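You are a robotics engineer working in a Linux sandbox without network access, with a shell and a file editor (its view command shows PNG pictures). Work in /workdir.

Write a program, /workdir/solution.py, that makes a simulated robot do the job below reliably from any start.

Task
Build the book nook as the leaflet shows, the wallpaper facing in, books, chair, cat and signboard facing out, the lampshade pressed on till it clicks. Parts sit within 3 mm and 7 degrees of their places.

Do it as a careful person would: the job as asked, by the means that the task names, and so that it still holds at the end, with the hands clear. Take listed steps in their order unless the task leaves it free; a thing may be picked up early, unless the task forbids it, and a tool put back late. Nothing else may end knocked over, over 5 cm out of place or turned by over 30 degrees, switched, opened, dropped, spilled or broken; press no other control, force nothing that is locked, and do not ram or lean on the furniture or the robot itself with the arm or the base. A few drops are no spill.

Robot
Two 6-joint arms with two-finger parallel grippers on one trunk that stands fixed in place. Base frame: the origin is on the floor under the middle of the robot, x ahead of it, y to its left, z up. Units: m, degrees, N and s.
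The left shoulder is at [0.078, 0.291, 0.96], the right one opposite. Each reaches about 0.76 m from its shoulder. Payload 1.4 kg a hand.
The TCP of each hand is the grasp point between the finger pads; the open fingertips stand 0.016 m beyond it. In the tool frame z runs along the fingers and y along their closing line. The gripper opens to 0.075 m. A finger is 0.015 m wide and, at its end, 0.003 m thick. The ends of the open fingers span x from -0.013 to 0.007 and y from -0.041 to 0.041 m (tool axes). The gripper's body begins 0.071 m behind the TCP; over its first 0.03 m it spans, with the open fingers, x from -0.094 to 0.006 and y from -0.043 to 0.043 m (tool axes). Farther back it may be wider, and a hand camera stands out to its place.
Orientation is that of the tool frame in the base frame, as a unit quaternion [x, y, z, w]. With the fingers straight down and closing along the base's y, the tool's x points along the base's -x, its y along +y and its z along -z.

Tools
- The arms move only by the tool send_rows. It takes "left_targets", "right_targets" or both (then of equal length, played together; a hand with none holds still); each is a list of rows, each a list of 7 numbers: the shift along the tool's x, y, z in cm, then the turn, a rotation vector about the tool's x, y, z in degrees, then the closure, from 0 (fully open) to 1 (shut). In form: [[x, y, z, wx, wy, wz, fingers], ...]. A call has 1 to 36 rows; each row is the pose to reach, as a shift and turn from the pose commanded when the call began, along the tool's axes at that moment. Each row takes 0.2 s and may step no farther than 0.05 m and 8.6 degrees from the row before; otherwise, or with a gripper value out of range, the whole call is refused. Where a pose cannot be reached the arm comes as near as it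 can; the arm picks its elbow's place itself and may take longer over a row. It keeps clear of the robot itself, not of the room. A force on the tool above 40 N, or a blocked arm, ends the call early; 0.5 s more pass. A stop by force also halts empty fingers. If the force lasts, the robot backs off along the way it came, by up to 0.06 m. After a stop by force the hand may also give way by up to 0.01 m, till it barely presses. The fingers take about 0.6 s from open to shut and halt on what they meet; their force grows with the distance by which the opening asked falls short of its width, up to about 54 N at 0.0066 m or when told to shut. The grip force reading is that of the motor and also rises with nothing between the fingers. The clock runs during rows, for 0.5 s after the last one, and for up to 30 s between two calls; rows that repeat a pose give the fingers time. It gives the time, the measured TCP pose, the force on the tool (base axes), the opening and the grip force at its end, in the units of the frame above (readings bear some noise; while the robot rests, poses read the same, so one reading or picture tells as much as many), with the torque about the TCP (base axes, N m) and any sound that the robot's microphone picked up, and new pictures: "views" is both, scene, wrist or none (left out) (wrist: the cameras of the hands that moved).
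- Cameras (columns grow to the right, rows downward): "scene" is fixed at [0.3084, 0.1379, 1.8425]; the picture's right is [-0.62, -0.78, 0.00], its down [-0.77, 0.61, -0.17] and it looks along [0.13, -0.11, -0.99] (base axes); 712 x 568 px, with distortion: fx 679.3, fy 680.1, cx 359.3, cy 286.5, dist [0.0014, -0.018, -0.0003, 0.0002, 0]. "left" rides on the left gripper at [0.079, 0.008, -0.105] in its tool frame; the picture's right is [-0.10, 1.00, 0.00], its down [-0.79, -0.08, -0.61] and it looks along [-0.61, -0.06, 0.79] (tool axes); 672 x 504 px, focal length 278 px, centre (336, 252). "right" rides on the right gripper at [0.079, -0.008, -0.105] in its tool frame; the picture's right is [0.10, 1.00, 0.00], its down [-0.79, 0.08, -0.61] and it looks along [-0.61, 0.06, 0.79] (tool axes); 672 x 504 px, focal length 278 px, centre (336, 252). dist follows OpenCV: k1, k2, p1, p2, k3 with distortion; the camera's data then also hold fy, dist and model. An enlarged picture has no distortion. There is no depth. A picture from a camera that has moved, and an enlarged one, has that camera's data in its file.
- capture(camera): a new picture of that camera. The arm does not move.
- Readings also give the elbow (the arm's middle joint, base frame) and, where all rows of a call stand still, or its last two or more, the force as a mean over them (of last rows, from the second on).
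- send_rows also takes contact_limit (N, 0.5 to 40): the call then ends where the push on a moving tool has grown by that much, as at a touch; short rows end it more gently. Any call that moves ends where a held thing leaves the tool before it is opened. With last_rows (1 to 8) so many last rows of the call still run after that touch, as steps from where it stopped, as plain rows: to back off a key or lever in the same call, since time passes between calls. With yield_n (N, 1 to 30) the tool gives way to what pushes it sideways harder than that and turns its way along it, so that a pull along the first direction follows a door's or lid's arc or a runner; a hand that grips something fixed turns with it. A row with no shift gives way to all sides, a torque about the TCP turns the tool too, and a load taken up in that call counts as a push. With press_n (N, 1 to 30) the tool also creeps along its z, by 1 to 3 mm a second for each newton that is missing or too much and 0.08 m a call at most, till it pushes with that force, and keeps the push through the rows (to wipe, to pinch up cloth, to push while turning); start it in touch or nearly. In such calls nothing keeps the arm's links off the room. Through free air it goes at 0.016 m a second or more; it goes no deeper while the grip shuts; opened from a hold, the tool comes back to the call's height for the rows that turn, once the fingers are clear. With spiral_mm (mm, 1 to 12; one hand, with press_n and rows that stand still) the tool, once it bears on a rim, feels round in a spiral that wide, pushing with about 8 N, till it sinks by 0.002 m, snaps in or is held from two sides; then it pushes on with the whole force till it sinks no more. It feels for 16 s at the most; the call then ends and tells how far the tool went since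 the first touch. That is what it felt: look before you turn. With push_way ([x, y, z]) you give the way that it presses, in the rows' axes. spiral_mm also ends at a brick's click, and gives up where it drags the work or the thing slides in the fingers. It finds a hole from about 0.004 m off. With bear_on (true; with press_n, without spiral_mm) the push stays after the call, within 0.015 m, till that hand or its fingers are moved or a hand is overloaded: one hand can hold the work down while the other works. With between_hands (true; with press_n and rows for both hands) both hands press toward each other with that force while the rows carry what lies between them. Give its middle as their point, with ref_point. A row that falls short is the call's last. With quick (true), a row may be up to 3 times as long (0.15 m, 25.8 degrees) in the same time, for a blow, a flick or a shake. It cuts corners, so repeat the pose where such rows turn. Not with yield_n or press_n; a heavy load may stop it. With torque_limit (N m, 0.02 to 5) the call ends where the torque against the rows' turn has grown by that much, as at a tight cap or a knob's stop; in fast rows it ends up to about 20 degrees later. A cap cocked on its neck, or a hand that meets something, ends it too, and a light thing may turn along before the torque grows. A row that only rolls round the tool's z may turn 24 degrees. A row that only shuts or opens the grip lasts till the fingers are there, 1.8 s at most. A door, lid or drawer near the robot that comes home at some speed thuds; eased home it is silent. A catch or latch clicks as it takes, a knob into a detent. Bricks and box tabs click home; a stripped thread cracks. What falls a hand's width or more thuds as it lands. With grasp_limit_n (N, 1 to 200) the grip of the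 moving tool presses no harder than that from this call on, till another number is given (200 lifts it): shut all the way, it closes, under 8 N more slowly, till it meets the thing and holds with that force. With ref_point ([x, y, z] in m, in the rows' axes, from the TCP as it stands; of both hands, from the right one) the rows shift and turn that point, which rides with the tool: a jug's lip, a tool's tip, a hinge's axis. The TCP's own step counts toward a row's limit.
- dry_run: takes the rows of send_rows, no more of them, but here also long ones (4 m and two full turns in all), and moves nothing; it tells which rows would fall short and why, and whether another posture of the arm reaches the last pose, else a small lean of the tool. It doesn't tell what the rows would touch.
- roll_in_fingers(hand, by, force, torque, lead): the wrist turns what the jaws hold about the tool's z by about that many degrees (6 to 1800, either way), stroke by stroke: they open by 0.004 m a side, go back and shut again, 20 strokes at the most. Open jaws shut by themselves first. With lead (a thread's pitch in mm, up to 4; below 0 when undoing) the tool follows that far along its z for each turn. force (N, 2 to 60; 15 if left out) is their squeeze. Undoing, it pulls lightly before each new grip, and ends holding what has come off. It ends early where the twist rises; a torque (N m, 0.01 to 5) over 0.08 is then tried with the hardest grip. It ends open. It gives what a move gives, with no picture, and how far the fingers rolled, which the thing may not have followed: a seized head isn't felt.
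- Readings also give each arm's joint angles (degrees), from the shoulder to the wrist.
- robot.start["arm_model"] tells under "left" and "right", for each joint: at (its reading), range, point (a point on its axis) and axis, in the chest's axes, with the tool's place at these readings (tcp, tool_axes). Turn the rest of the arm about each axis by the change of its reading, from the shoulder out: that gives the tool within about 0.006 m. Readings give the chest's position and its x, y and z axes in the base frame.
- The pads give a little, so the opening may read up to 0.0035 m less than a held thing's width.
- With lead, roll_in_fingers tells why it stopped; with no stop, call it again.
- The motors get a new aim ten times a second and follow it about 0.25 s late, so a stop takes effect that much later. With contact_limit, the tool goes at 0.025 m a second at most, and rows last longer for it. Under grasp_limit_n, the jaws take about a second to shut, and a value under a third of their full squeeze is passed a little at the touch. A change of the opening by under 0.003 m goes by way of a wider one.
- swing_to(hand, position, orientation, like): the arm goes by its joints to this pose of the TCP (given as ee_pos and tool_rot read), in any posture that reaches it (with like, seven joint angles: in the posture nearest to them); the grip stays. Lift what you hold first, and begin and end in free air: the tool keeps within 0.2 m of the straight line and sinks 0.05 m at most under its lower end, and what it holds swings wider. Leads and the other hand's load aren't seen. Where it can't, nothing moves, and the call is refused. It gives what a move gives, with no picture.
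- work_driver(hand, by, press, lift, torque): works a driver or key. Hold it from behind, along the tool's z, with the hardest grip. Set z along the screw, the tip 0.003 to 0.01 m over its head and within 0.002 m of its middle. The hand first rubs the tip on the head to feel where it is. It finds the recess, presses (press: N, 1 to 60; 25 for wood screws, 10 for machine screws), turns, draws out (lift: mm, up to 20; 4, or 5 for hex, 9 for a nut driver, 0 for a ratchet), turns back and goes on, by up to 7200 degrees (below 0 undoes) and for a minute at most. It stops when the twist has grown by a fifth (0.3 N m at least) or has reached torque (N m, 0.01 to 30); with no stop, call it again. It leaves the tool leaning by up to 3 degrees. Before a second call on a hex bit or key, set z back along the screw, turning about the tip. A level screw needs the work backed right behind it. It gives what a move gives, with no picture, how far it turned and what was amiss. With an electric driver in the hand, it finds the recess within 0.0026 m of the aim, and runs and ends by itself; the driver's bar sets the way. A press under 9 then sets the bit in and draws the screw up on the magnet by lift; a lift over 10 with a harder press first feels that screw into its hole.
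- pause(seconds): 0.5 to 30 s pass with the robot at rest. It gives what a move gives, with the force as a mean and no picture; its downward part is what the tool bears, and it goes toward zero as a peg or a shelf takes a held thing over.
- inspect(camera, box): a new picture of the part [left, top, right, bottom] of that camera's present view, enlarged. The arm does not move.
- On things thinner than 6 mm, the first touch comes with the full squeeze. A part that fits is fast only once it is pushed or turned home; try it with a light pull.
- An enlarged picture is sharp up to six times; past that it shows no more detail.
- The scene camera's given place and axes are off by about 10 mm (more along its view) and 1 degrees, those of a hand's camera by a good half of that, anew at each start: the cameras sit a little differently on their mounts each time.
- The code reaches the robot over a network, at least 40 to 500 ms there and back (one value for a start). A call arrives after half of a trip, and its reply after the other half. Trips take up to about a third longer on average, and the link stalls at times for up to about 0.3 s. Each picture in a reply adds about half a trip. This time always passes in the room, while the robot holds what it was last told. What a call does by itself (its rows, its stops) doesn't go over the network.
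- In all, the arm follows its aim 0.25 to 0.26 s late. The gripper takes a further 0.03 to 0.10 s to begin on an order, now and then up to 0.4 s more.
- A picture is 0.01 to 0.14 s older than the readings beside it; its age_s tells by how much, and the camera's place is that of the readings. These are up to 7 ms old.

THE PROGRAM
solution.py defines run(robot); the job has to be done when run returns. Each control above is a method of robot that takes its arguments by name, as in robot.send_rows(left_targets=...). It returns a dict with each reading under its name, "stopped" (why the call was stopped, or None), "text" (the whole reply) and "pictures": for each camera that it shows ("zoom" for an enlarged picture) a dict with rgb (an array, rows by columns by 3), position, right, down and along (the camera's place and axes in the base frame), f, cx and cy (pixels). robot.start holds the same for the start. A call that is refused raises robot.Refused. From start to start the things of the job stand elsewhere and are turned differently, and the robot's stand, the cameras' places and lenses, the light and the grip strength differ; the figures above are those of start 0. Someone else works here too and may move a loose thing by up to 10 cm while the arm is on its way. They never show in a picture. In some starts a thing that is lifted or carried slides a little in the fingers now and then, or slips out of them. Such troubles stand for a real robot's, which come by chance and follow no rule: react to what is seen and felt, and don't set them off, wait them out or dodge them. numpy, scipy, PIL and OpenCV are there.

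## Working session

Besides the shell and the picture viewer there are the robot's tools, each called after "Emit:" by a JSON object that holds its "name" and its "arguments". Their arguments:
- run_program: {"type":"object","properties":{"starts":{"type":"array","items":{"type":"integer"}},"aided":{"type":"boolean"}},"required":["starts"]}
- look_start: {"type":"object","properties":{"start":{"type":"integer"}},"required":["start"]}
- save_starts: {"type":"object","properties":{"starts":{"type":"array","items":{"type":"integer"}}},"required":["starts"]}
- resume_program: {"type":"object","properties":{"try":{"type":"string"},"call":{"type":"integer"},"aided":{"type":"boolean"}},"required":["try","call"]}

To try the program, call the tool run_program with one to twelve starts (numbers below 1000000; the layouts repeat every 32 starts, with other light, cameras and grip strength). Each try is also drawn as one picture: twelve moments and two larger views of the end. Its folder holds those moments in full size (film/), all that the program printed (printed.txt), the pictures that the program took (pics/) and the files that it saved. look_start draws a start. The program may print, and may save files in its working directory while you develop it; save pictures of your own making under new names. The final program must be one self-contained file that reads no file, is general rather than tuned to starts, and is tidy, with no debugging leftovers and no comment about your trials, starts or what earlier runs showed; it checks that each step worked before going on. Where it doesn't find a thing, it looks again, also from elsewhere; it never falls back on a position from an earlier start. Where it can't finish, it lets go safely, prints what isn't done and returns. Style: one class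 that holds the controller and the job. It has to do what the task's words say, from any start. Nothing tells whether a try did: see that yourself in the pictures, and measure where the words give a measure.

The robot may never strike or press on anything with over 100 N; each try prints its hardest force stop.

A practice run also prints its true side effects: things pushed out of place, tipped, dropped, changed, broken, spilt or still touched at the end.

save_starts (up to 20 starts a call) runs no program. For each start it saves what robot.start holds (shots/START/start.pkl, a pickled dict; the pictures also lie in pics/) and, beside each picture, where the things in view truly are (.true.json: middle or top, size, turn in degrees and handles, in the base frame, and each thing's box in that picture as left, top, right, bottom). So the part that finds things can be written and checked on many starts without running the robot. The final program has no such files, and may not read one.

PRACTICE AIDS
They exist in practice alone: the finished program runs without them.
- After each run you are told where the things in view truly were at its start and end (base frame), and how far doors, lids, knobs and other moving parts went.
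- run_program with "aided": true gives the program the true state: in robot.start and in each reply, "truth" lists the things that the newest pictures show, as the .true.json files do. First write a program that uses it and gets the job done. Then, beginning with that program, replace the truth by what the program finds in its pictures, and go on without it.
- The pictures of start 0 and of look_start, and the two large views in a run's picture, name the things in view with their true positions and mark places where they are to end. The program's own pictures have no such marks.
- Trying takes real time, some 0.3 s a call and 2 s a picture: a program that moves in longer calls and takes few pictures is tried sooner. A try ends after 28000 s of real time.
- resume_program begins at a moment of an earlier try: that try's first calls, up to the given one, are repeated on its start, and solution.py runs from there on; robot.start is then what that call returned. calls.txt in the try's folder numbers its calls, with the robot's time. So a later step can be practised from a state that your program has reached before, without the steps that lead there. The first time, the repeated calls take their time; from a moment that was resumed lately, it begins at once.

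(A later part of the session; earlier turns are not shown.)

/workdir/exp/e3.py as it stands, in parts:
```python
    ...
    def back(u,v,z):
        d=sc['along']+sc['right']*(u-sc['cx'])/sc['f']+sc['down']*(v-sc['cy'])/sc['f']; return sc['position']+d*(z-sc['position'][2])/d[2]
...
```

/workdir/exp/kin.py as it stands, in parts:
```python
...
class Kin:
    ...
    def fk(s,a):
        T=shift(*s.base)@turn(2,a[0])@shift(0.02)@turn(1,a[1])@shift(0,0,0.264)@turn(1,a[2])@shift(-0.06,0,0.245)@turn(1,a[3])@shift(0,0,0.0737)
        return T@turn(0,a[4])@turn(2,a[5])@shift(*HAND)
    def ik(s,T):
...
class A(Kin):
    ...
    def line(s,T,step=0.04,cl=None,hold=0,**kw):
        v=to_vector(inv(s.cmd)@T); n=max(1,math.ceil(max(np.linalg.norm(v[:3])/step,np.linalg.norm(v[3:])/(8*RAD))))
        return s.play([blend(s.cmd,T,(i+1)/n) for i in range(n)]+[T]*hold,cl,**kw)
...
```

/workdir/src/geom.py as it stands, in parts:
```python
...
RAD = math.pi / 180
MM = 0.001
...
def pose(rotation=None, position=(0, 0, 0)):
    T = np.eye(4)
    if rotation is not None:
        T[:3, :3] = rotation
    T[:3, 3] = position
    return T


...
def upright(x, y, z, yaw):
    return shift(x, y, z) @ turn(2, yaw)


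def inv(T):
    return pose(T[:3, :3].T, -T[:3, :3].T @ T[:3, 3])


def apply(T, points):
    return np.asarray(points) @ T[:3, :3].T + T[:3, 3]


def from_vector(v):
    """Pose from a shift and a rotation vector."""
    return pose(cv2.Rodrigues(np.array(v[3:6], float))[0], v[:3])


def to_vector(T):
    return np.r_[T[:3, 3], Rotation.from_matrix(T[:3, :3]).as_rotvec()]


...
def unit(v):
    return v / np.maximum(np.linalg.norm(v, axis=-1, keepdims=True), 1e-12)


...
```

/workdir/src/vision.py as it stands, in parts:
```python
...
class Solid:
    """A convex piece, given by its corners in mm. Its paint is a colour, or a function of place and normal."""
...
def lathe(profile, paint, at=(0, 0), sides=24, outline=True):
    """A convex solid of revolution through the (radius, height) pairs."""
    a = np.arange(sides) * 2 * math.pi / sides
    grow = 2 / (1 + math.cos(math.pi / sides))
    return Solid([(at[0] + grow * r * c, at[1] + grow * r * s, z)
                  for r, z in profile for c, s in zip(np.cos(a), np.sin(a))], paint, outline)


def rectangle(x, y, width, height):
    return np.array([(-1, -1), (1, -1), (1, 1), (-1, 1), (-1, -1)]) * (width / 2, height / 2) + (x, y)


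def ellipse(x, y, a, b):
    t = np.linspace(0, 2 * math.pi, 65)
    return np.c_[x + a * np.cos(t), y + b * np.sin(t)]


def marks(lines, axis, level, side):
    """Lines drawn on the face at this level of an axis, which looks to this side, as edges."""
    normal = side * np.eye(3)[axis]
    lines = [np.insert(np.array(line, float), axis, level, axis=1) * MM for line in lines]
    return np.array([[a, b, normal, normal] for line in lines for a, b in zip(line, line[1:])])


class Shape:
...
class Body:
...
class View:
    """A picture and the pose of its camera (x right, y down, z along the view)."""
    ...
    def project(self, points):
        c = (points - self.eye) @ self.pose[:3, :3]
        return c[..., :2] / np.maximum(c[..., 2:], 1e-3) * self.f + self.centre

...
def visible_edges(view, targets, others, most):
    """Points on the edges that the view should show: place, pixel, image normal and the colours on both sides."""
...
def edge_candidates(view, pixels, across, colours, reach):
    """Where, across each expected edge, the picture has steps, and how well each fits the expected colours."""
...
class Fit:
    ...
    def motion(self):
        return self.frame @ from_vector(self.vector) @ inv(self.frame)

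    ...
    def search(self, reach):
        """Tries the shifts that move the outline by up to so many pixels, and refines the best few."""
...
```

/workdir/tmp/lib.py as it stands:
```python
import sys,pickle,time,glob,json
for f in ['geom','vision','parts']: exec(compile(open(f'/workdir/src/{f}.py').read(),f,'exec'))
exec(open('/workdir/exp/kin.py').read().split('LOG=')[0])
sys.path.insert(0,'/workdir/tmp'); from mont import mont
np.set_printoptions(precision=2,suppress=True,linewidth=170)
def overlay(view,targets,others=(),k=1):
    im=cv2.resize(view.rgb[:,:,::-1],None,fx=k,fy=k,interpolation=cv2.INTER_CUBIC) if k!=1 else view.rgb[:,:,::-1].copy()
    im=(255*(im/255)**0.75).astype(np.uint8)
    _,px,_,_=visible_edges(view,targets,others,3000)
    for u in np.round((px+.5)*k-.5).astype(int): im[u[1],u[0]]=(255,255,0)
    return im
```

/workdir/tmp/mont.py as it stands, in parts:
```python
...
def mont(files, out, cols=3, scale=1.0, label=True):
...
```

View /workdir/tmp/a.png

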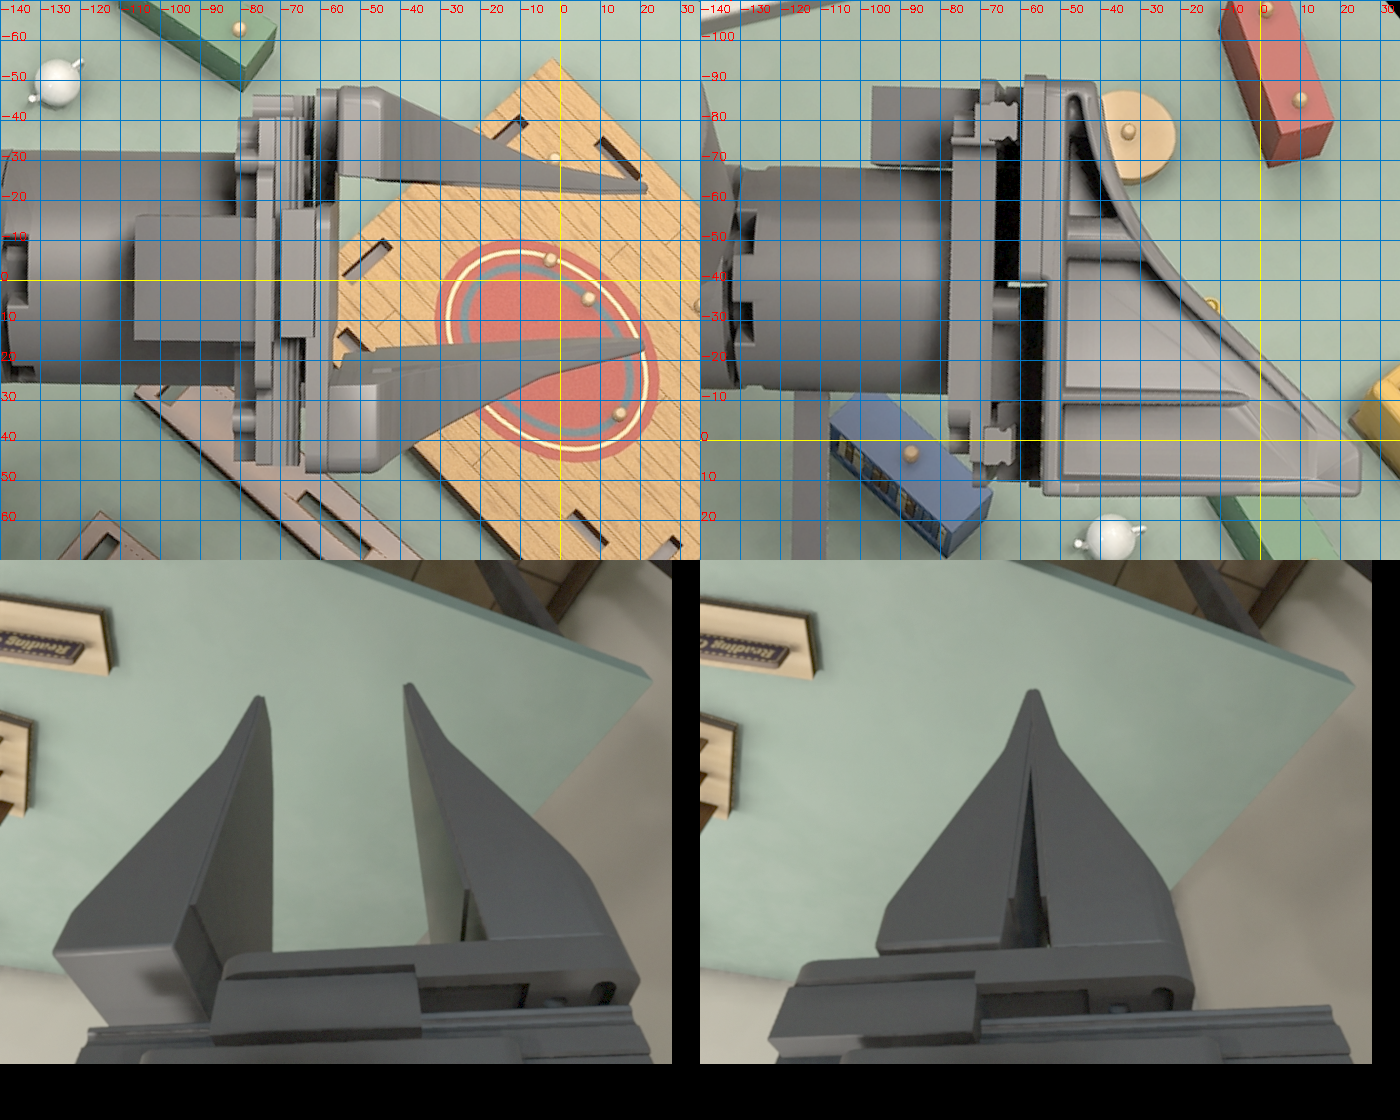

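```bash
cd /workdir; cat >> tmp/lib.py <<'E'
from scipy.optimize import least_squares
ST=pickle.load(open('/workdir/shots/0/start.pkl','rb')); KIN={s:Kin(ST,s) for s in('left','right')}
def grav(a):
    f=a[1]+a[2]; t4=0.1*math.sin(f+a[3]); t3=t4+1.6*(0.245*math.sin(f)-0.06*math.cos(f))
    return np.array([0,t3+0.69*math.sin(a[1]),t3,t4,0,0])
def kcam(side,p,q,qc,X):
    a=q+p[:6]+p[12:18]*grav(q)+p[24:30]*np.tanh((qc-q)/0.002)
    return from_vector(p[18:24])@KIN[side].fk(a)@X@from_vector(p[6:12])
def kcal(s,side):
    O=[o for o in pickle.load(open('/workdir/tmp/cal.pkl','rb'))[s] if o[0]==side]; k=KIN[side]
    def res(p):
        r=[np.linalg.solve(np.linalg.cholesky(o[7]+np.diag([.0003]*3+[.001]*3)**2),to_vector(inv(o[4])@kcam(side,p,k.ik(o[1]),k.ik(o[3]),o[5]))) for o in O]
        return np.r_[np.concatenate(r),p[:6]/(2*RAD),p[6:9]/.005,p[9:12]/(.6*RAD),p[12:18]/0.03,p[18:21]/[.001,.001,.0005],p[21:24]/[.001,.001,.01],p[24:30]/(.3*RAD)]
    return least_squares(res,np.zeros(30),x_scale=0.01).x
def nearest_on(edges,P):
    a,b=edges[:,0],edges[:,1]; d=b-a
    t=np.clip(((P[:,None]-a)*d).sum(2)/(d*d).sum(1),0,1); Q=a+t[...,None]*d
    k=((Q-P[:,None])**2).sum(2).argmin(1); return Q[np.arange(len(P)),k]
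def bundle(build,P,obs,sd=1.0,iters=((10,3),(8,2),(5,1.2),(4,.9),(4,.8)),free=None):
    """obs: dicts view, pose, spread (6, about frame), frame, others, args"""
    names=[n for n in (free or P)]; P=dict(P); P0=dict(P); n=len(names)
    for o in obs: o['v']=np.zeros(6)
    for reach,sigma in iters:
        H=np.eye(n)/sd**2; g=-np.array([P[k]-P0[k] for k in names])/sd**2; back=[]; cache={}
        for o in obs:
            key=o.get('args',())
            if key not in cache: cache[key]=(build(*key,**P),[build(*key,**dict(P,**{k:P[k]+.03})).edges for k in names])
            shape,alt=cache[key]; view=o['view']
            M=o['frame']@from_vector(o['v'])@inv(o['frame']); T=M@o['pose']; o['body']=Body(shape,T)
            pts,px,ac,col=visible_edges(view,[o['body']],o.get('others',[]),900)
            if len(pts)<20: back.append(None); continue
            off,w=edge_candidates(view,px,ac,col,reach)
            c=(pts-view.eye)@view.pose[:3,:3]; G=ac*view.f/c[:,2:]; G=np.c_[G,-(G*c[:,:2]).sum(1)/c[:,2]]@view.pose[:3,:3].T
            J=np.c_[G,np.cross(pts-(M@o['frame'])[:3,3],G)]@np.kron(np.eye(2),o['frame'][:3,:3])
            L=apply(inv(T),pts); K=np.array([(np.clip((nearest_on(e,L)-L)/.03,-.004,.004)@T[:3,:3].T*G).sum(1) for e in alt]).T
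            m=w*np.exp(-.5*(off/sigma)**2); tot=m.sum(1)+.08; W=m.sum(1)/tot*.3/sigma**2; r=(m*off).sum(1)/tot*.3/sigma**2
            o['sup']=np.minimum(m.max(1)/.25,1).mean()
            pr=np.diag(1/np.array(o['spread'])**2); A=J.T@(J*W[:,None])+pr; B=J.T@(K*W[:,None]); a=J.T@r-pr@o['v']; Ai=np.linalg.inv(A)
            H+=K.T@(K*W[:,None])-B.T@Ai@B; g+=K.T@r-B.T@Ai@a; back.append((Ai,B,a))
        d=np.linalg.solve(H,g)
        for k,x in zip(names,d): P[k]+=x
        for o,b in zip(obs,back):
            if b: o['v']=o['v']+b[0]@(b[2]-b[1]@d)
    s=np.sqrt(np.diag(np.linalg.inv(H)))
    print(', '.join(f'{k}={P[k]:.2f}'+('?' if e>.3 else '') for k,e in zip(names,s)),' sup',np.array([o.get('sup',0) for o in obs]))
    return P
def rectify(view,T,xs,ys,S=6,axes=(0,2),level=0,step=10,gam=.7):
    X,Y=np.meshgrid(np.arange(*xs,1/S),np.arange(ys[1],ys[0],-1/S)); P=np.full((*X.shape,3),float(level)); P[...,axes[0]]=X; P[...,axes[1]]=Y
    u=view.project(apply(T,P*MM)).astype(np.float32); im=cv2.remap(view.rgb[:,:,::-1],u[...,0],u[...,1],cv2.INTER_CUBIC); im=(255*(im/255)**gam).astype(np.uint8); g=im.copy()
    for x in range(-200,200,step):
        if xs[0]<=x<xs[1]: cv2.line(g,(int((x-xs[0])*S),0),(int((x-xs[0])*S),3000),(255,0,0),1); cv2.putText(g,str(x),(int((x-xs[0])*S)+1,10),0,.35,(0,0,255))
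        if ys[0]<x<=ys[1]: cv2.line(g,(0,int((ys[1]-x)*S)),(3000,int((ys[1]-x)*S)),(255,0,0),1); cv2.putText(g,str(x),(0,int((ys[1]-x)*S)-1),0,.35,(0,0,255))
    return cv2.addWeighted(im,.4,g,.6,0)
def load_views():
    out=[]
    for s in (10,5):
        D=pickle.load(open(f'/workdir/runs/006_start{s}/D.pkl','rb')); cal={a:kcal(s,a) for a in KIN}
        for k,side,T,cmd,z in D['views']:
            X=inv(T)@View(z).given; q=KIN[side].ik(T); qc=KIN[side].ik(cmd)
            if q is not None: out.append((s,k,z,kcam(side,cal[side],q,qc,X),D['P'][k][0],D['truth'].get(k,{}).get('yaw',0)))
    return out
E
cat > tmp/r1.py <<'E'
exec(open('tmp/lib.py').read())
V=load_views(); pickle.dump(V,open('tmp/V.pkl','wb'))
ims=[]
for name,h in [('pot plant',30),('footstool',30),('table leg',30),('table disc',30),('teapot',30),('shade',30),('lamp stand',70)]:
    L=[v for v in V if v[1]==name and v[0]==10]; v=min(L,key=lambda v:abs(unit(v[4]-v[3][:3,3])[2])); view=View(v[2],v[3]); d=v[4]-view.eye
    T=upright(v[4][0],v[4][1],.74,math.atan2(d[1],d[0])-math.pi/2); print(name,math.asin(unit(d)[2])/RAD)
    if h==30: ims.append(rectify(view,T,(-22,22),(-10,35),8,step=5))
    else: lamp=rectify(view,T,(-20,20),(-10,80),8,step=5)
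mont(ims,'tmp/a.png',3); cv2.imwrite('tmp/a.png',np.hstack([cv2.imread('tmp/a.png'),lamp]))
ims=[]
for name,i,xs,ys,S in [('clock wall',0,(-80,80),(-15,135),4),('window wall',0,(-80,80),(-15,135),4),('signboard',2,(-55,55),(-15,40),6),('railing',0,(-40,40),(-15,40),6),('cat',0,(-25,25),(-15,50),8)]:
    v=[v for v in V if v[1]==name and v[0]==10][i]; view=View(v[2],v[3]); c=v[4] if name!='cat' else [.45,.145]
    ims.append(rectify(view,upright(c[0],c[1],.753,(v[5] or -80)*RAD),xs,ys,S,level=-2.3))
mont(ims[:2],'tmp/b.png',2); a=cv2.imread('tmp/b.png'); o=np.zeros((1260,1280,3),np.uint8); o[:600]=a; o[600:930,:660]=ims[2]; o[930:,:480]=ims[3]; o[600:1120,700:1100]=ims[4]; cv2.imwrite('tmp/b.png',o)
E
python3 tmp/r1.py
```

```text
pot plant -26.138418010307944
footstool -27.25915686404031
table leg -20.985897274176143
table disc -23.034490333123003
teapot -25.980820028547363
shade -23.800374241691983
lamp stand -20.557625548833293
```

View /workdir/tmp/a.png

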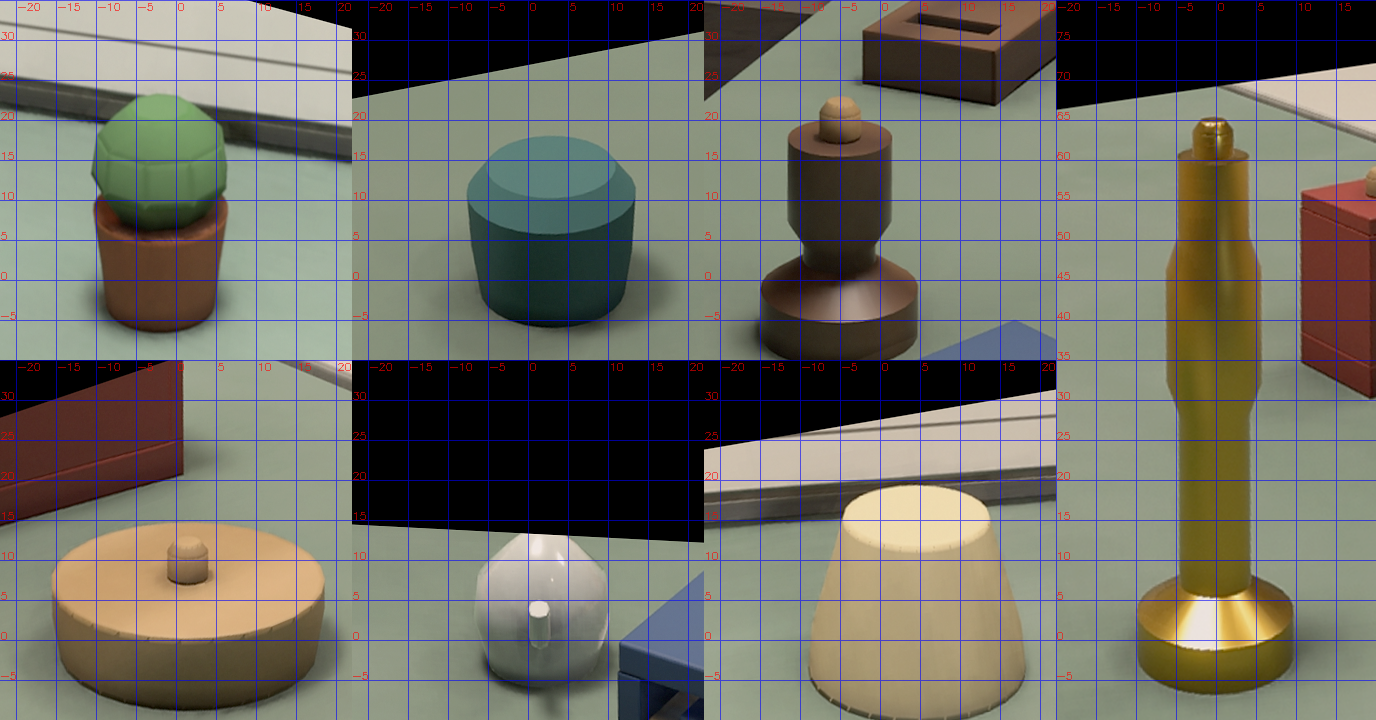

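View /workdir/tmp/b.png

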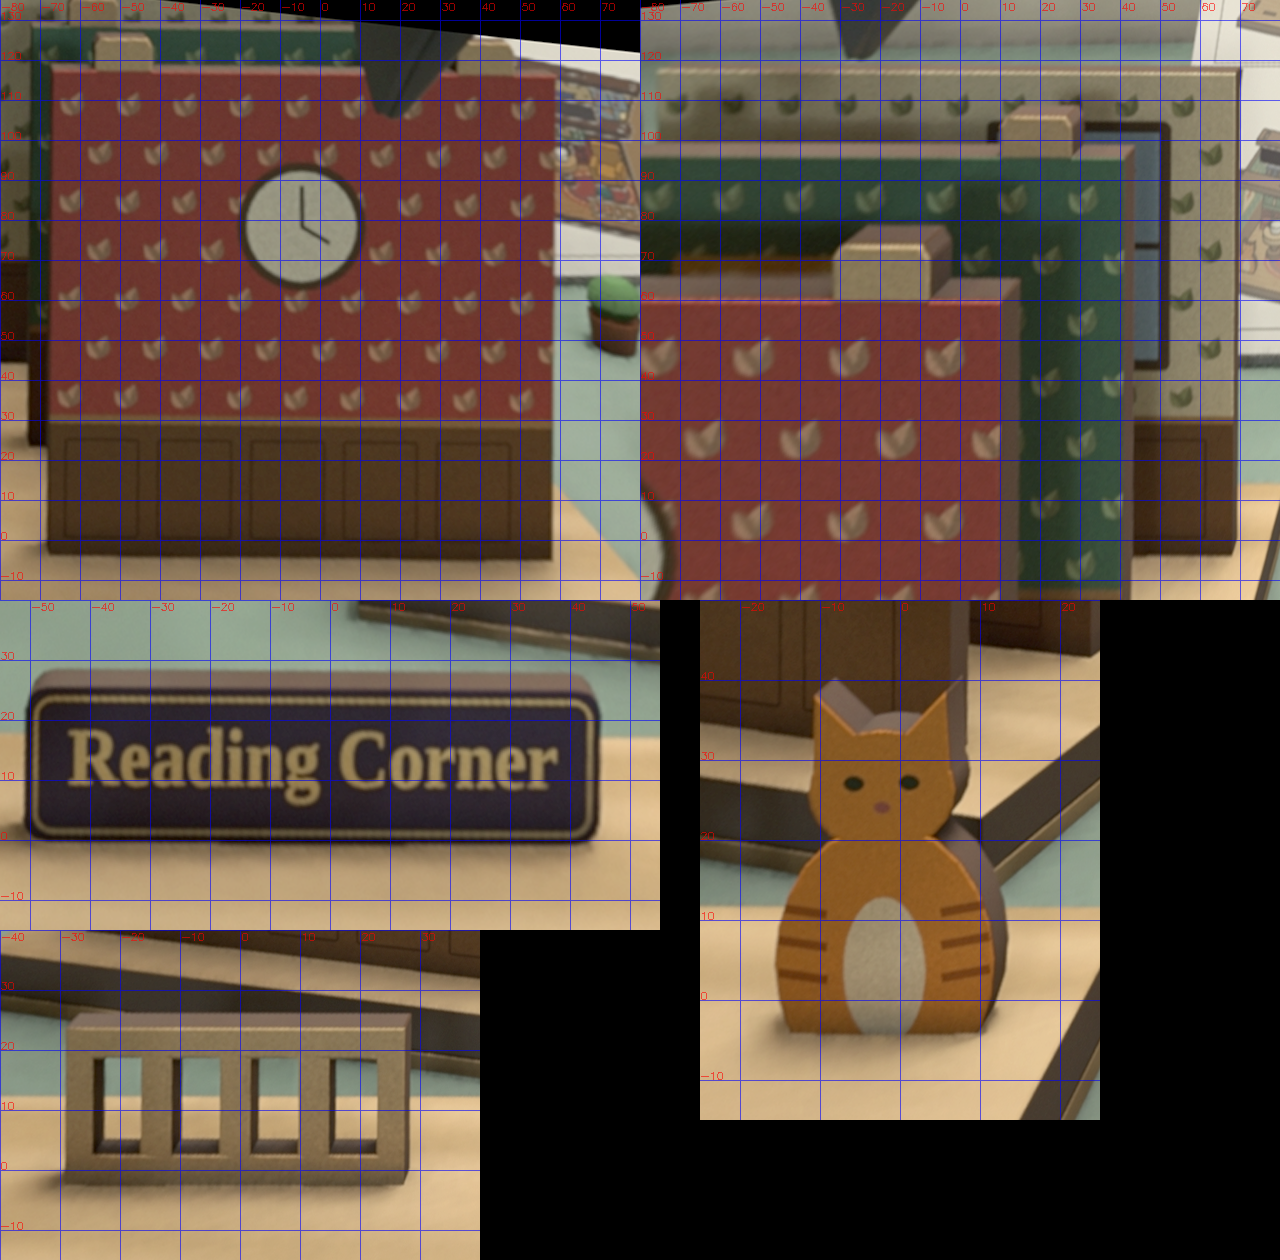

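```bash
cd /workdir; cat > exp/par.py <<'E'
PLY, CUT = (150, 115, 70), (75, 55, 45)
BRASS, WALNUT, MAPLE, CREAM, CHINA, TEAL, CLAY, LEAF, OCHRE = ((125, 100, 25), (80, 55, 42), (190, 145, 95), (185, 160, 115), (175, 172, 165), (50, 90, 85), (105, 60, 38), (80, 120, 60), (160, 110, 35))
def peg(x, y, z, top=5.5, r=2.5, c=1.8, rt=1.4, paint=PEG):
    return lathe([(r, z), (r, z + top - c), (rt, z + top)], paint, (x, y), 16)
def floor_shape(cx=6.9, cy=-10.2, a=46, b=36, r1=4.1, r2=5.9, r3=9.5, r4=12.5, thick=14,sw=5.3,sl=.8,top=5.5,r=2.5,c=1.8,rt=1.4,**kw):
    RUG = [(0, (185, 70, 58)), (r1, (245, 220, 160)), (r2, (185, 70, 58)), (r3, (85, 105, 105)), (r4, (185, 70, 58))]
    SLOTS = ([(x, 60, 20+sl, sw) for x in (-40, 40)] + [(x, y, sw, 20+sl) for x in (-75, 75) for y in (-35, 35)] + [(-50, -46, 16+sl, sw), (20, -60, 12+sl, sw), (56, -60, 12+sl, sw)])
    def paint(p, n):
        colour = np.tile(WOOD, (len(p), 1))
        for inset, ring in RUG:
            colour[np.hypot((p[:, 0] - cx) / (a - inset), (p[:, 1] - cy) / (b - inset)) < 1] = ring
        for x, y, w, h in SLOTS:
            colour[(np.abs(p[:, 0] - x) < w / 2) & (np.abs(p[:, 1] - y) < h / 2)] = CHAR
        colour[n[:, 2] < 0.5] = CHAR
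        return colour
    lines = [rectangle(*slot) for slot in SLOTS] + [ellipse(cx, cy, a - inset, b - inset) for inset, _ in RUG]
    return Shape([box((-85, 85), (-70, 70), (-thick, 0), paint)] + [peg(x+kw.get(f'x{i}',0), y+kw.get(f'y{i}',0), 0,top,r,c,rt) for i,(x, y) in enumerate(PEGS)], marks(lines, 2, 0, 1))
def shelf(colour,pegs,w=28,d=10,h=28,ow=25.5,z0=7,z1=25.5,px=18,py=0,top=5.5):
    def paint(p,n):
        c=np.tile(np.array(colour,float),(len(p),1)); c[(n[:,1]<-.5)&(abs(p[:,0])<ow)&(p[:,2]>z0)&(p[:,2]<z1)]=np.nan; return c
    return Shape([box((-w,w),(-d,d),(0,h),paint)]+[peg(x*px,py,h,top) for x in pegs],marks([rectangle(0,(z0+z1)/2,2*ow,z1-z0)],1,-d,-1))
def plant(r0=6.8,r1=8.3,z1=11,r2=7.5,z2=12,f0=6,fz0=12,f1=8.5,fz1=15.5,fz2=19,f3=6,fz3=22.5,f4=2.5,fz4=24):
    return Shape([lathe([(r0,0),(r1,z1),(r2,z2)],CLAY),lathe([(f0,fz0),(f1,fz1),(f1,fz2),(f3,fz3),(f4,fz4)],LEAF,sides=16)])
def stool(r0=9.5,r1=10.5,z1=12,r2=8,z2=15): return Shape([lathe([(r0,0),(r1,z1),(r2,z2)],TEAL)])
def leg(r0=10,r1=10,z1=5.5,r2=4.5,z2=9,z3=11,r4=6.5,z4=14,h=22,top=5.5):
    return Shape([lathe([(r0,0),(r1,z1),(r2,z2)],WALNUT),lathe([(r2,z2),(r2,z3)],WALNUT),lathe([(r2,z3),(r4,z4),(r4,h)],WALNUT),peg(0,0,h,top)])
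def disc(r0=16.4,r1=17,h=8,top=5.2): return Shape([lathe([(r0,0),(r1,h)],MAPLE,sides=32),peg(0,0,h,top)])
def shade(r0=13.5,r1=13,z1=4,r2=9,h=20): return Shape([lathe([(r0,0),(r1,z1),(r2,h)],CREAM,sides=32)])
def lamp(r0=10,r1=10,z1=5.5,r2=4.5,z2=9,z3=30,r4=6,z4=35,z5=47,z6=52,h=60.5,top=5.5):
    return Shape([lathe([(r0,0),(r1,z1),(r2,z2)],BRASS),lathe([(r2,z2),(r2,z3)],BRASS),lathe([(r2,z3),(r4,z4),(r4,z5),(r2,z6)],BRASS),lathe([(r2,z6),(r2,h)],BRASS),peg(0,0,h,top,paint=BRASS)])
def tube(path,r,paint):
    ball=r*unit(np.array([(x,y,z) for x in(-1,0,1) for y in(-1,0,1) for z in(-1,0,1) if x or y or z],float))
    return [Solid(np.r_[ball+(a[0],0,a[1]),ball+(b[0],0,b[1])],paint) for a,b in zip(path,path[1:])]
def teapot(r0=7,r1=8.5,z1=5,r2=8,z2=9,r3=5,z3=13.5,r4=2,h=16,hx=-12,hz0=5,hz1=11,hr=1,sx0=11,sz0=7,sx1=13,sz1=12,sr=1.3):
    return Shape([lathe([(r0,0),(r1,z1),(r2,z2),(r3,z3),(r4,h)],CHINA)]+tube([(-7,hz0-1),(hx,hz0),(hx,hz1),(-6,hz1+1)],hr,CHINA)+tube([(7,sz0-2),(sx0,sz0),(sx1,sz1)],sr,CHINA))
def cushion(xs,ys,zs,r,paint):
    a=np.radians([0,30,60,90]); way=np.unique(np.round([(math.cos(u)*math.cos(v),math.sin(u)*math.cos(v),math.sin(v)) for u in a for v in a],6),axis=0)
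    return Solid(np.concatenate([(x,y,z)+r*(way-1)*(i,j,k) for x,i in zip(xs,(-1,1)) for y,j in zip(ys,(-1,1)) for z,k in zip(zs,(-1,1))]),paint)
def chair(bw=18,b0=-15,b1=15,bh=6,kw=16,k0=8,k1=16,kh=42,kz=6,a0=13,a1=19,ay0=-15,ay1=12,ah=25,az=6,sy=-15,sh=15,r=2.2):
    return Shape([box((-bw,bw),(b0,b1),(0,bh),(60,42,30)),cushion((-kw,kw),(k0,k1),(kz,kh),r,OCHRE),cushion((-a0,a0),(sy,k0+1),(az,sh),r,OCHRE)]+[cushion(sorted((s*a0,s*a1)),(ay0,ay1),(az,ah),r,OCHRE) for s in(-1,1)])
def board(outline,t,paint): return Solid([(x,y,z) for x,z in outline for y in(-t/2,t/2)],paint)
def faces(front):
    def paint(p,n):
        c=np.tile(np.array(CUT,float),(len(p),1)); c[n[:,1]>.5]=PLY; f=n[:,1]<-.5
        c[f]=front(p[f,0],p[f,2]) if callable(front) else front; return c
    return paint
def tab(x,w,z,l,t,c=1.2):
    e=z+l-math.copysign(c,l)
    return board([(x+s*a,b) for s in(-1,1) for a,b in((w/2,z),(w/2,e),(w/2-c,z+l))],t,faces(PLY))
def printed(ground,*areas):
    def front(x,z):
        c=np.tile(np.array(ground,float),(len(x),1))
        for line,colour in areas: c[[cv2.pointPolygonTest(np.float32(line),(float(a),float(b)),False)>0 for a,b in zip(x,z)]]=colour
        return c
    return faces(front)
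def wall(kind,w=62.5,h=120,t=4.5,dado=33,tx=45,tw=14,tl=8,px=0,pz=82,pw=30,ph=30,fr=1.5,bw=20,bl=9,bc=1.2):
    f=(lambda x,z,a,b:ellipse(x,z,a/2,b/2)) if kind=='clock' else rectangle
    paper,frame,inner={'clock':((125,50,42),(45,35,25),(175,175,160)),'picture':((35,70,45),(130,85,30),(130,120,95)),'window':((125,115,85),(40,30,22),(80,100,115))}[kind]
    areas=[(rectangle(0,dado/2-1,2*w+2,dado+2),(65,45,25)),(f(px,pz,pw,ph),frame),(f(px,pz,pw-2*fr,ph-2*fr),inner)]
    S=[board(rectangle(0,h/2,2*w,h)[:4],t,printed(paper,*areas))]+[tab(s*(40 if kind=='window' else 35),bw,0,-bl,t,bc) for s in(-1,1)]
    if kind!='window': S+=[tab(s*tx,tw,h,tl,t) for s in(-1,1)]
    return Shape(S,marks([[(-w,dado),(w,dado)]]+[a for a,_ in areas[1:]],1,-t/2,-1))
def rounded(w,z0,z1,r): return [(s*(w-r+r*math.cos(a)),z+k*(r*math.sin(a)-r)) for s,z,k,A in((1,z1,1,1),(-1,z1,1,-1),(-1,z0,-1,1),(1,z0,-1,-1)) for a in np.radians([0,22.5,45,67.5,90][::A])]
def sign(w=48,h=26,r=4,t=4.5,i0=1.1,i1=2.1,tw=28,bl=9,bc=1.2):
    o=[rounded(w-i,i,h-i,r-i*.5) for i in(i0,i1)]; o=[a+a[:1] for a in o]
    return Shape([board(rounded(w,0,h,r),t,printed((38,32,42),(o[0],(130,110,70)),(o[1],(38,32,42)))),tab(0,tw,0,-bl,t,bc)],marks(o,1,-t/2,-1))
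def railing(w=28,h=26,t=4.5,z0=5,z1=21,p=13,ww=8,tw=12,bl=9,bc=1.2):
    e=[-w]+[k*p+s*ww/2 for k in(-1.5,-.5,.5,1.5) for s in(-1,1)]+[w]; f=faces((125,102,65)); y=(-t/2,t/2)
    return Shape([box((-w,w),y,(0,z0),f),box((-w,w),y,(z1,h),f)]+[box(e[i:i+2],y,(z0,z1),f) for i in range(0,10,2)]+[tab(s*18,tw,0,-bl,t,bc) for s in(-1,1)])
def cat(t=4.5,x0=12,x1=13.6,z1=8,x2=13,z2=14,x3=10.5,z3=20,x4=6,z4=24.5,x5=8.3,z5=27.3,x6=9,z6=30.5,x7=8.4,z7=35,x8=3.5,z8=37.6,ex=8.2,ez=42.5,ba=5.2,bb=9,bz=8,tw=16,bl=9,bc=1.2):
    m=lambda o:[(s*x,z) for x,z in o for s in(-1,1)]; belly=ellipse(0,bz,ba,bb); belly[:,1]=np.maximum(belly[:,1],0); f=printed((150,92,35),(belly,(150,138,112)))
    return Shape([board(m([(x0,0),(x1,z1),(x2,z2),(x3,z3),(x4,z4)]),t,f),board(m([(x4,z4),(x5,z5),(x6,z6),(x7,z7),(x8,z8)]),t,f)]+[board([(s*x7,z7),(s*ex,ez),(s*x8,z8)],t,f) for s in(-1,1)]+[tab(0,tw,0,-bl,t,bc)],marks([belly[np.r_[-10:0,1:43]]],1,-t/2,-1))
def beam(l=85,w=12,h=8,ex=75,ew=5.3,el=14.8,cw=5.3,cl=28.8):
    S=[rectangle(s*ex,0,ew,el) for s in(-1,1)]+[rectangle(0,0,cl,cw)]
    def paint(p,n):
        c=np.where(n[:,2:]>.5,(125,90,70),(60,42,32)).astype(float)
        for s in S: c[((p[:,:2]>s[0])&(p[:,:2]<s[2])).all(1)&(n[:,2]>.5)]=np.nan
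        return c
    return Shape([box((-l,l),(-w,w),(0,h),paint)],marks(S,2,h,1))
def rack(l=82,w=62,h=14,ox=0,oy=0):
    return Shape([box((ox-l,ox+l),(oy-w,oy+w),(0,h),lambda p,n:np.where(n[:,2:]>.5,(215,170,115),CHAR))])
def finger(gap,t0=1.6,zt=16,x0=6.5,xb=-4,t1=5,zk=0,t2=22,t3=22,z2=-50,i1=0.1,i2=2,xf=6.5,xk=-18):
    S=[]
    for s in(-1,1):
        g=gap/2; tb=t2 if s<0 else t3
        tip=[(x,g+y,zt) for x in(xb,x0) for y in(0,t0)]; kink=[(x,g+y,zk) for x in(xk,x0) for y in(i1,t1)]; base=[(x,g+y,z2) for x in(-72,xf) for y in(i2,tb)]
        S+=[Solid(np.array(tip+kink)*(1,s,1),(30,30,30)),Solid(np.array(kink+base)*(1,s,1),(30,30,30))]
    return Shape(S)
E
cat > tmp/b1.py <<'E'
exec(open('tmp/lib.py').read()); exec(open('exp/par.py').read())
import inspect
defaults=lambda f,**k:dict({n:p.default for n,p in inspect.signature(f).parameters.items() if p.default is not p.empty},**k)
V=pickle.load(open('tmp/V.pkl','rb'))
def observe(name,shape,args=(),z=.74,starts=(10,5),sd=(4,4,2),others=[TABLE],at=None,yawsd=2,pick=None):
    obs=[]
    for s,k,pic,cam,c,yaw in V:
        if k==name and s in starts:
            view=View(pic,cam); T=upright(c[0],c[1],z,yaw*RAD) if at is None else at[s]
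            f=Fit([Body(shape,T)],[(view,[])],T,[sd[0]*MM,sd[1]*MM,sd[2]*MM,.003,.003,yawsd*RAD]).search(int(min(110,.012*view.f[0]/np.linalg.norm(c-view.eye))))
            T=f.motion@T
            if f.support>.3: obs.append(dict(view=view,pose=T,frame=T,spread=[.0015]*3+[.004,.004,yawsd*RAD],args=args))
    return obs
def show(obs,n=3):
    out=[]
    for o in obs[:n]:
        im=overlay(o['view'],[o['body']]); u=o['view'].project(apply(o['body'].pose,o['body'].shape.corners)); c=(u.min(0)+u.max(0))/2; r=max(u.max(0)-u.min(0))*.5
        if r<170: im=overlay(o['view'],[o['body']],k=2); c=c*2; r*=2
        out.append(cv2.resize(cv2.getRectSubPix(im,(int(2*r),int(2*r)),tuple(map(float,c)))[::-1,::-1],(380,380),interpolation=cv2.INTER_AREA))
    return out
if __name__=='__main__':
    ims=[]
    for name,f in [('pot plant',plant),('footstool',stool),('table leg',leg),('table disc',disc),('shade',shade),('lamp stand',lamp),('teapot',teapot),('armchair',chair)]:
        obs=observe(name,f(),yawsd=2 if f in(teapot,chair) else .01); print(name,end=': '); bundle(f,defaults(f),obs); ims+=show(obs,6 if f is chair else 2)
    mont(ims,'tmp/a.png',5)
E
time python3 tmp/b1.py
```

```text
pot plant: r0=6.74, r1=8.41, z1=11.22, r2=7.49, z2=11.92, f0=6.09?, fz0=11.95?, f1=8.31, fz1=15.56, fz2=19.09, f3=7.18, fz3=21.24, f4=3.56, fz4=24.27  sup [0.6  0.67 0.72 0.73 0.82 0.82]
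footstool: r0=9.16, r1=10.57, z1=11.99, r2=8.03, z2=15.00  sup [0.91 0.91 0.86 0.99 0.95]
table leg: r0=9.83, r1=9.94, z1=5.61, r2=4.44, z2=9.13, z3=11.27, r4=6.48, z4=13.72, h=22.76, top=4.77  sup [0.56 0.65 0.61 0.63 0.63]
table disc: r0=16.15, r1=16.95, h=8.33, top=4.65  sup [0.73 0.89 0.75 0.78 0.96]
shade: r0=13.69, r1=13.28, z1=5.06?, r2=9.21, h=19.11  sup [0.91 0.85 0.86 0.96 0.8 ]
lamp stand: r0=9.74, r1=9.80, z1=5.43, r2=4.45, z2=9.00, z3=29.70, r4=5.95, z4=33.95, z5=47.55?, z6=51.94, h=61.37, top=4.74  sup [0.82 0.35 0.75 0.72 0.41 0.8 ]
teapot: r0=6.77, r1=8.46, z1=5.01, r2=7.96, z2=9.89, r3=4.54?, z3=13.93?, r4=2.01, h=16.24, hx=-11.80, hz0=5.38, hz1=11.03, hr=0.85, sx0=10.67, sz0=7.27, sx1=12.74, sz1=12.15, sr=1.30  sup [0.39 0.26 0.34 0.44 0.36 0.49]
armchair: bw=18.11, b0=-14.85?, b1=15.21, bh=5.53, kw=16.93, k0=8.24?, k1=16.15, kh=42.13, kz=5.48, a0=12.14, a1=19.15, ay0=-15.02?, ay1=12.26?, ah=25.16, az=5.52, sy=-16.02?, sh=16.08, r=3.12  sup [0.85 0.69 0.86 0.84 0.87 0.81]
real	1m17.344s
user	1m16.535s
sys	0m0.896s
```

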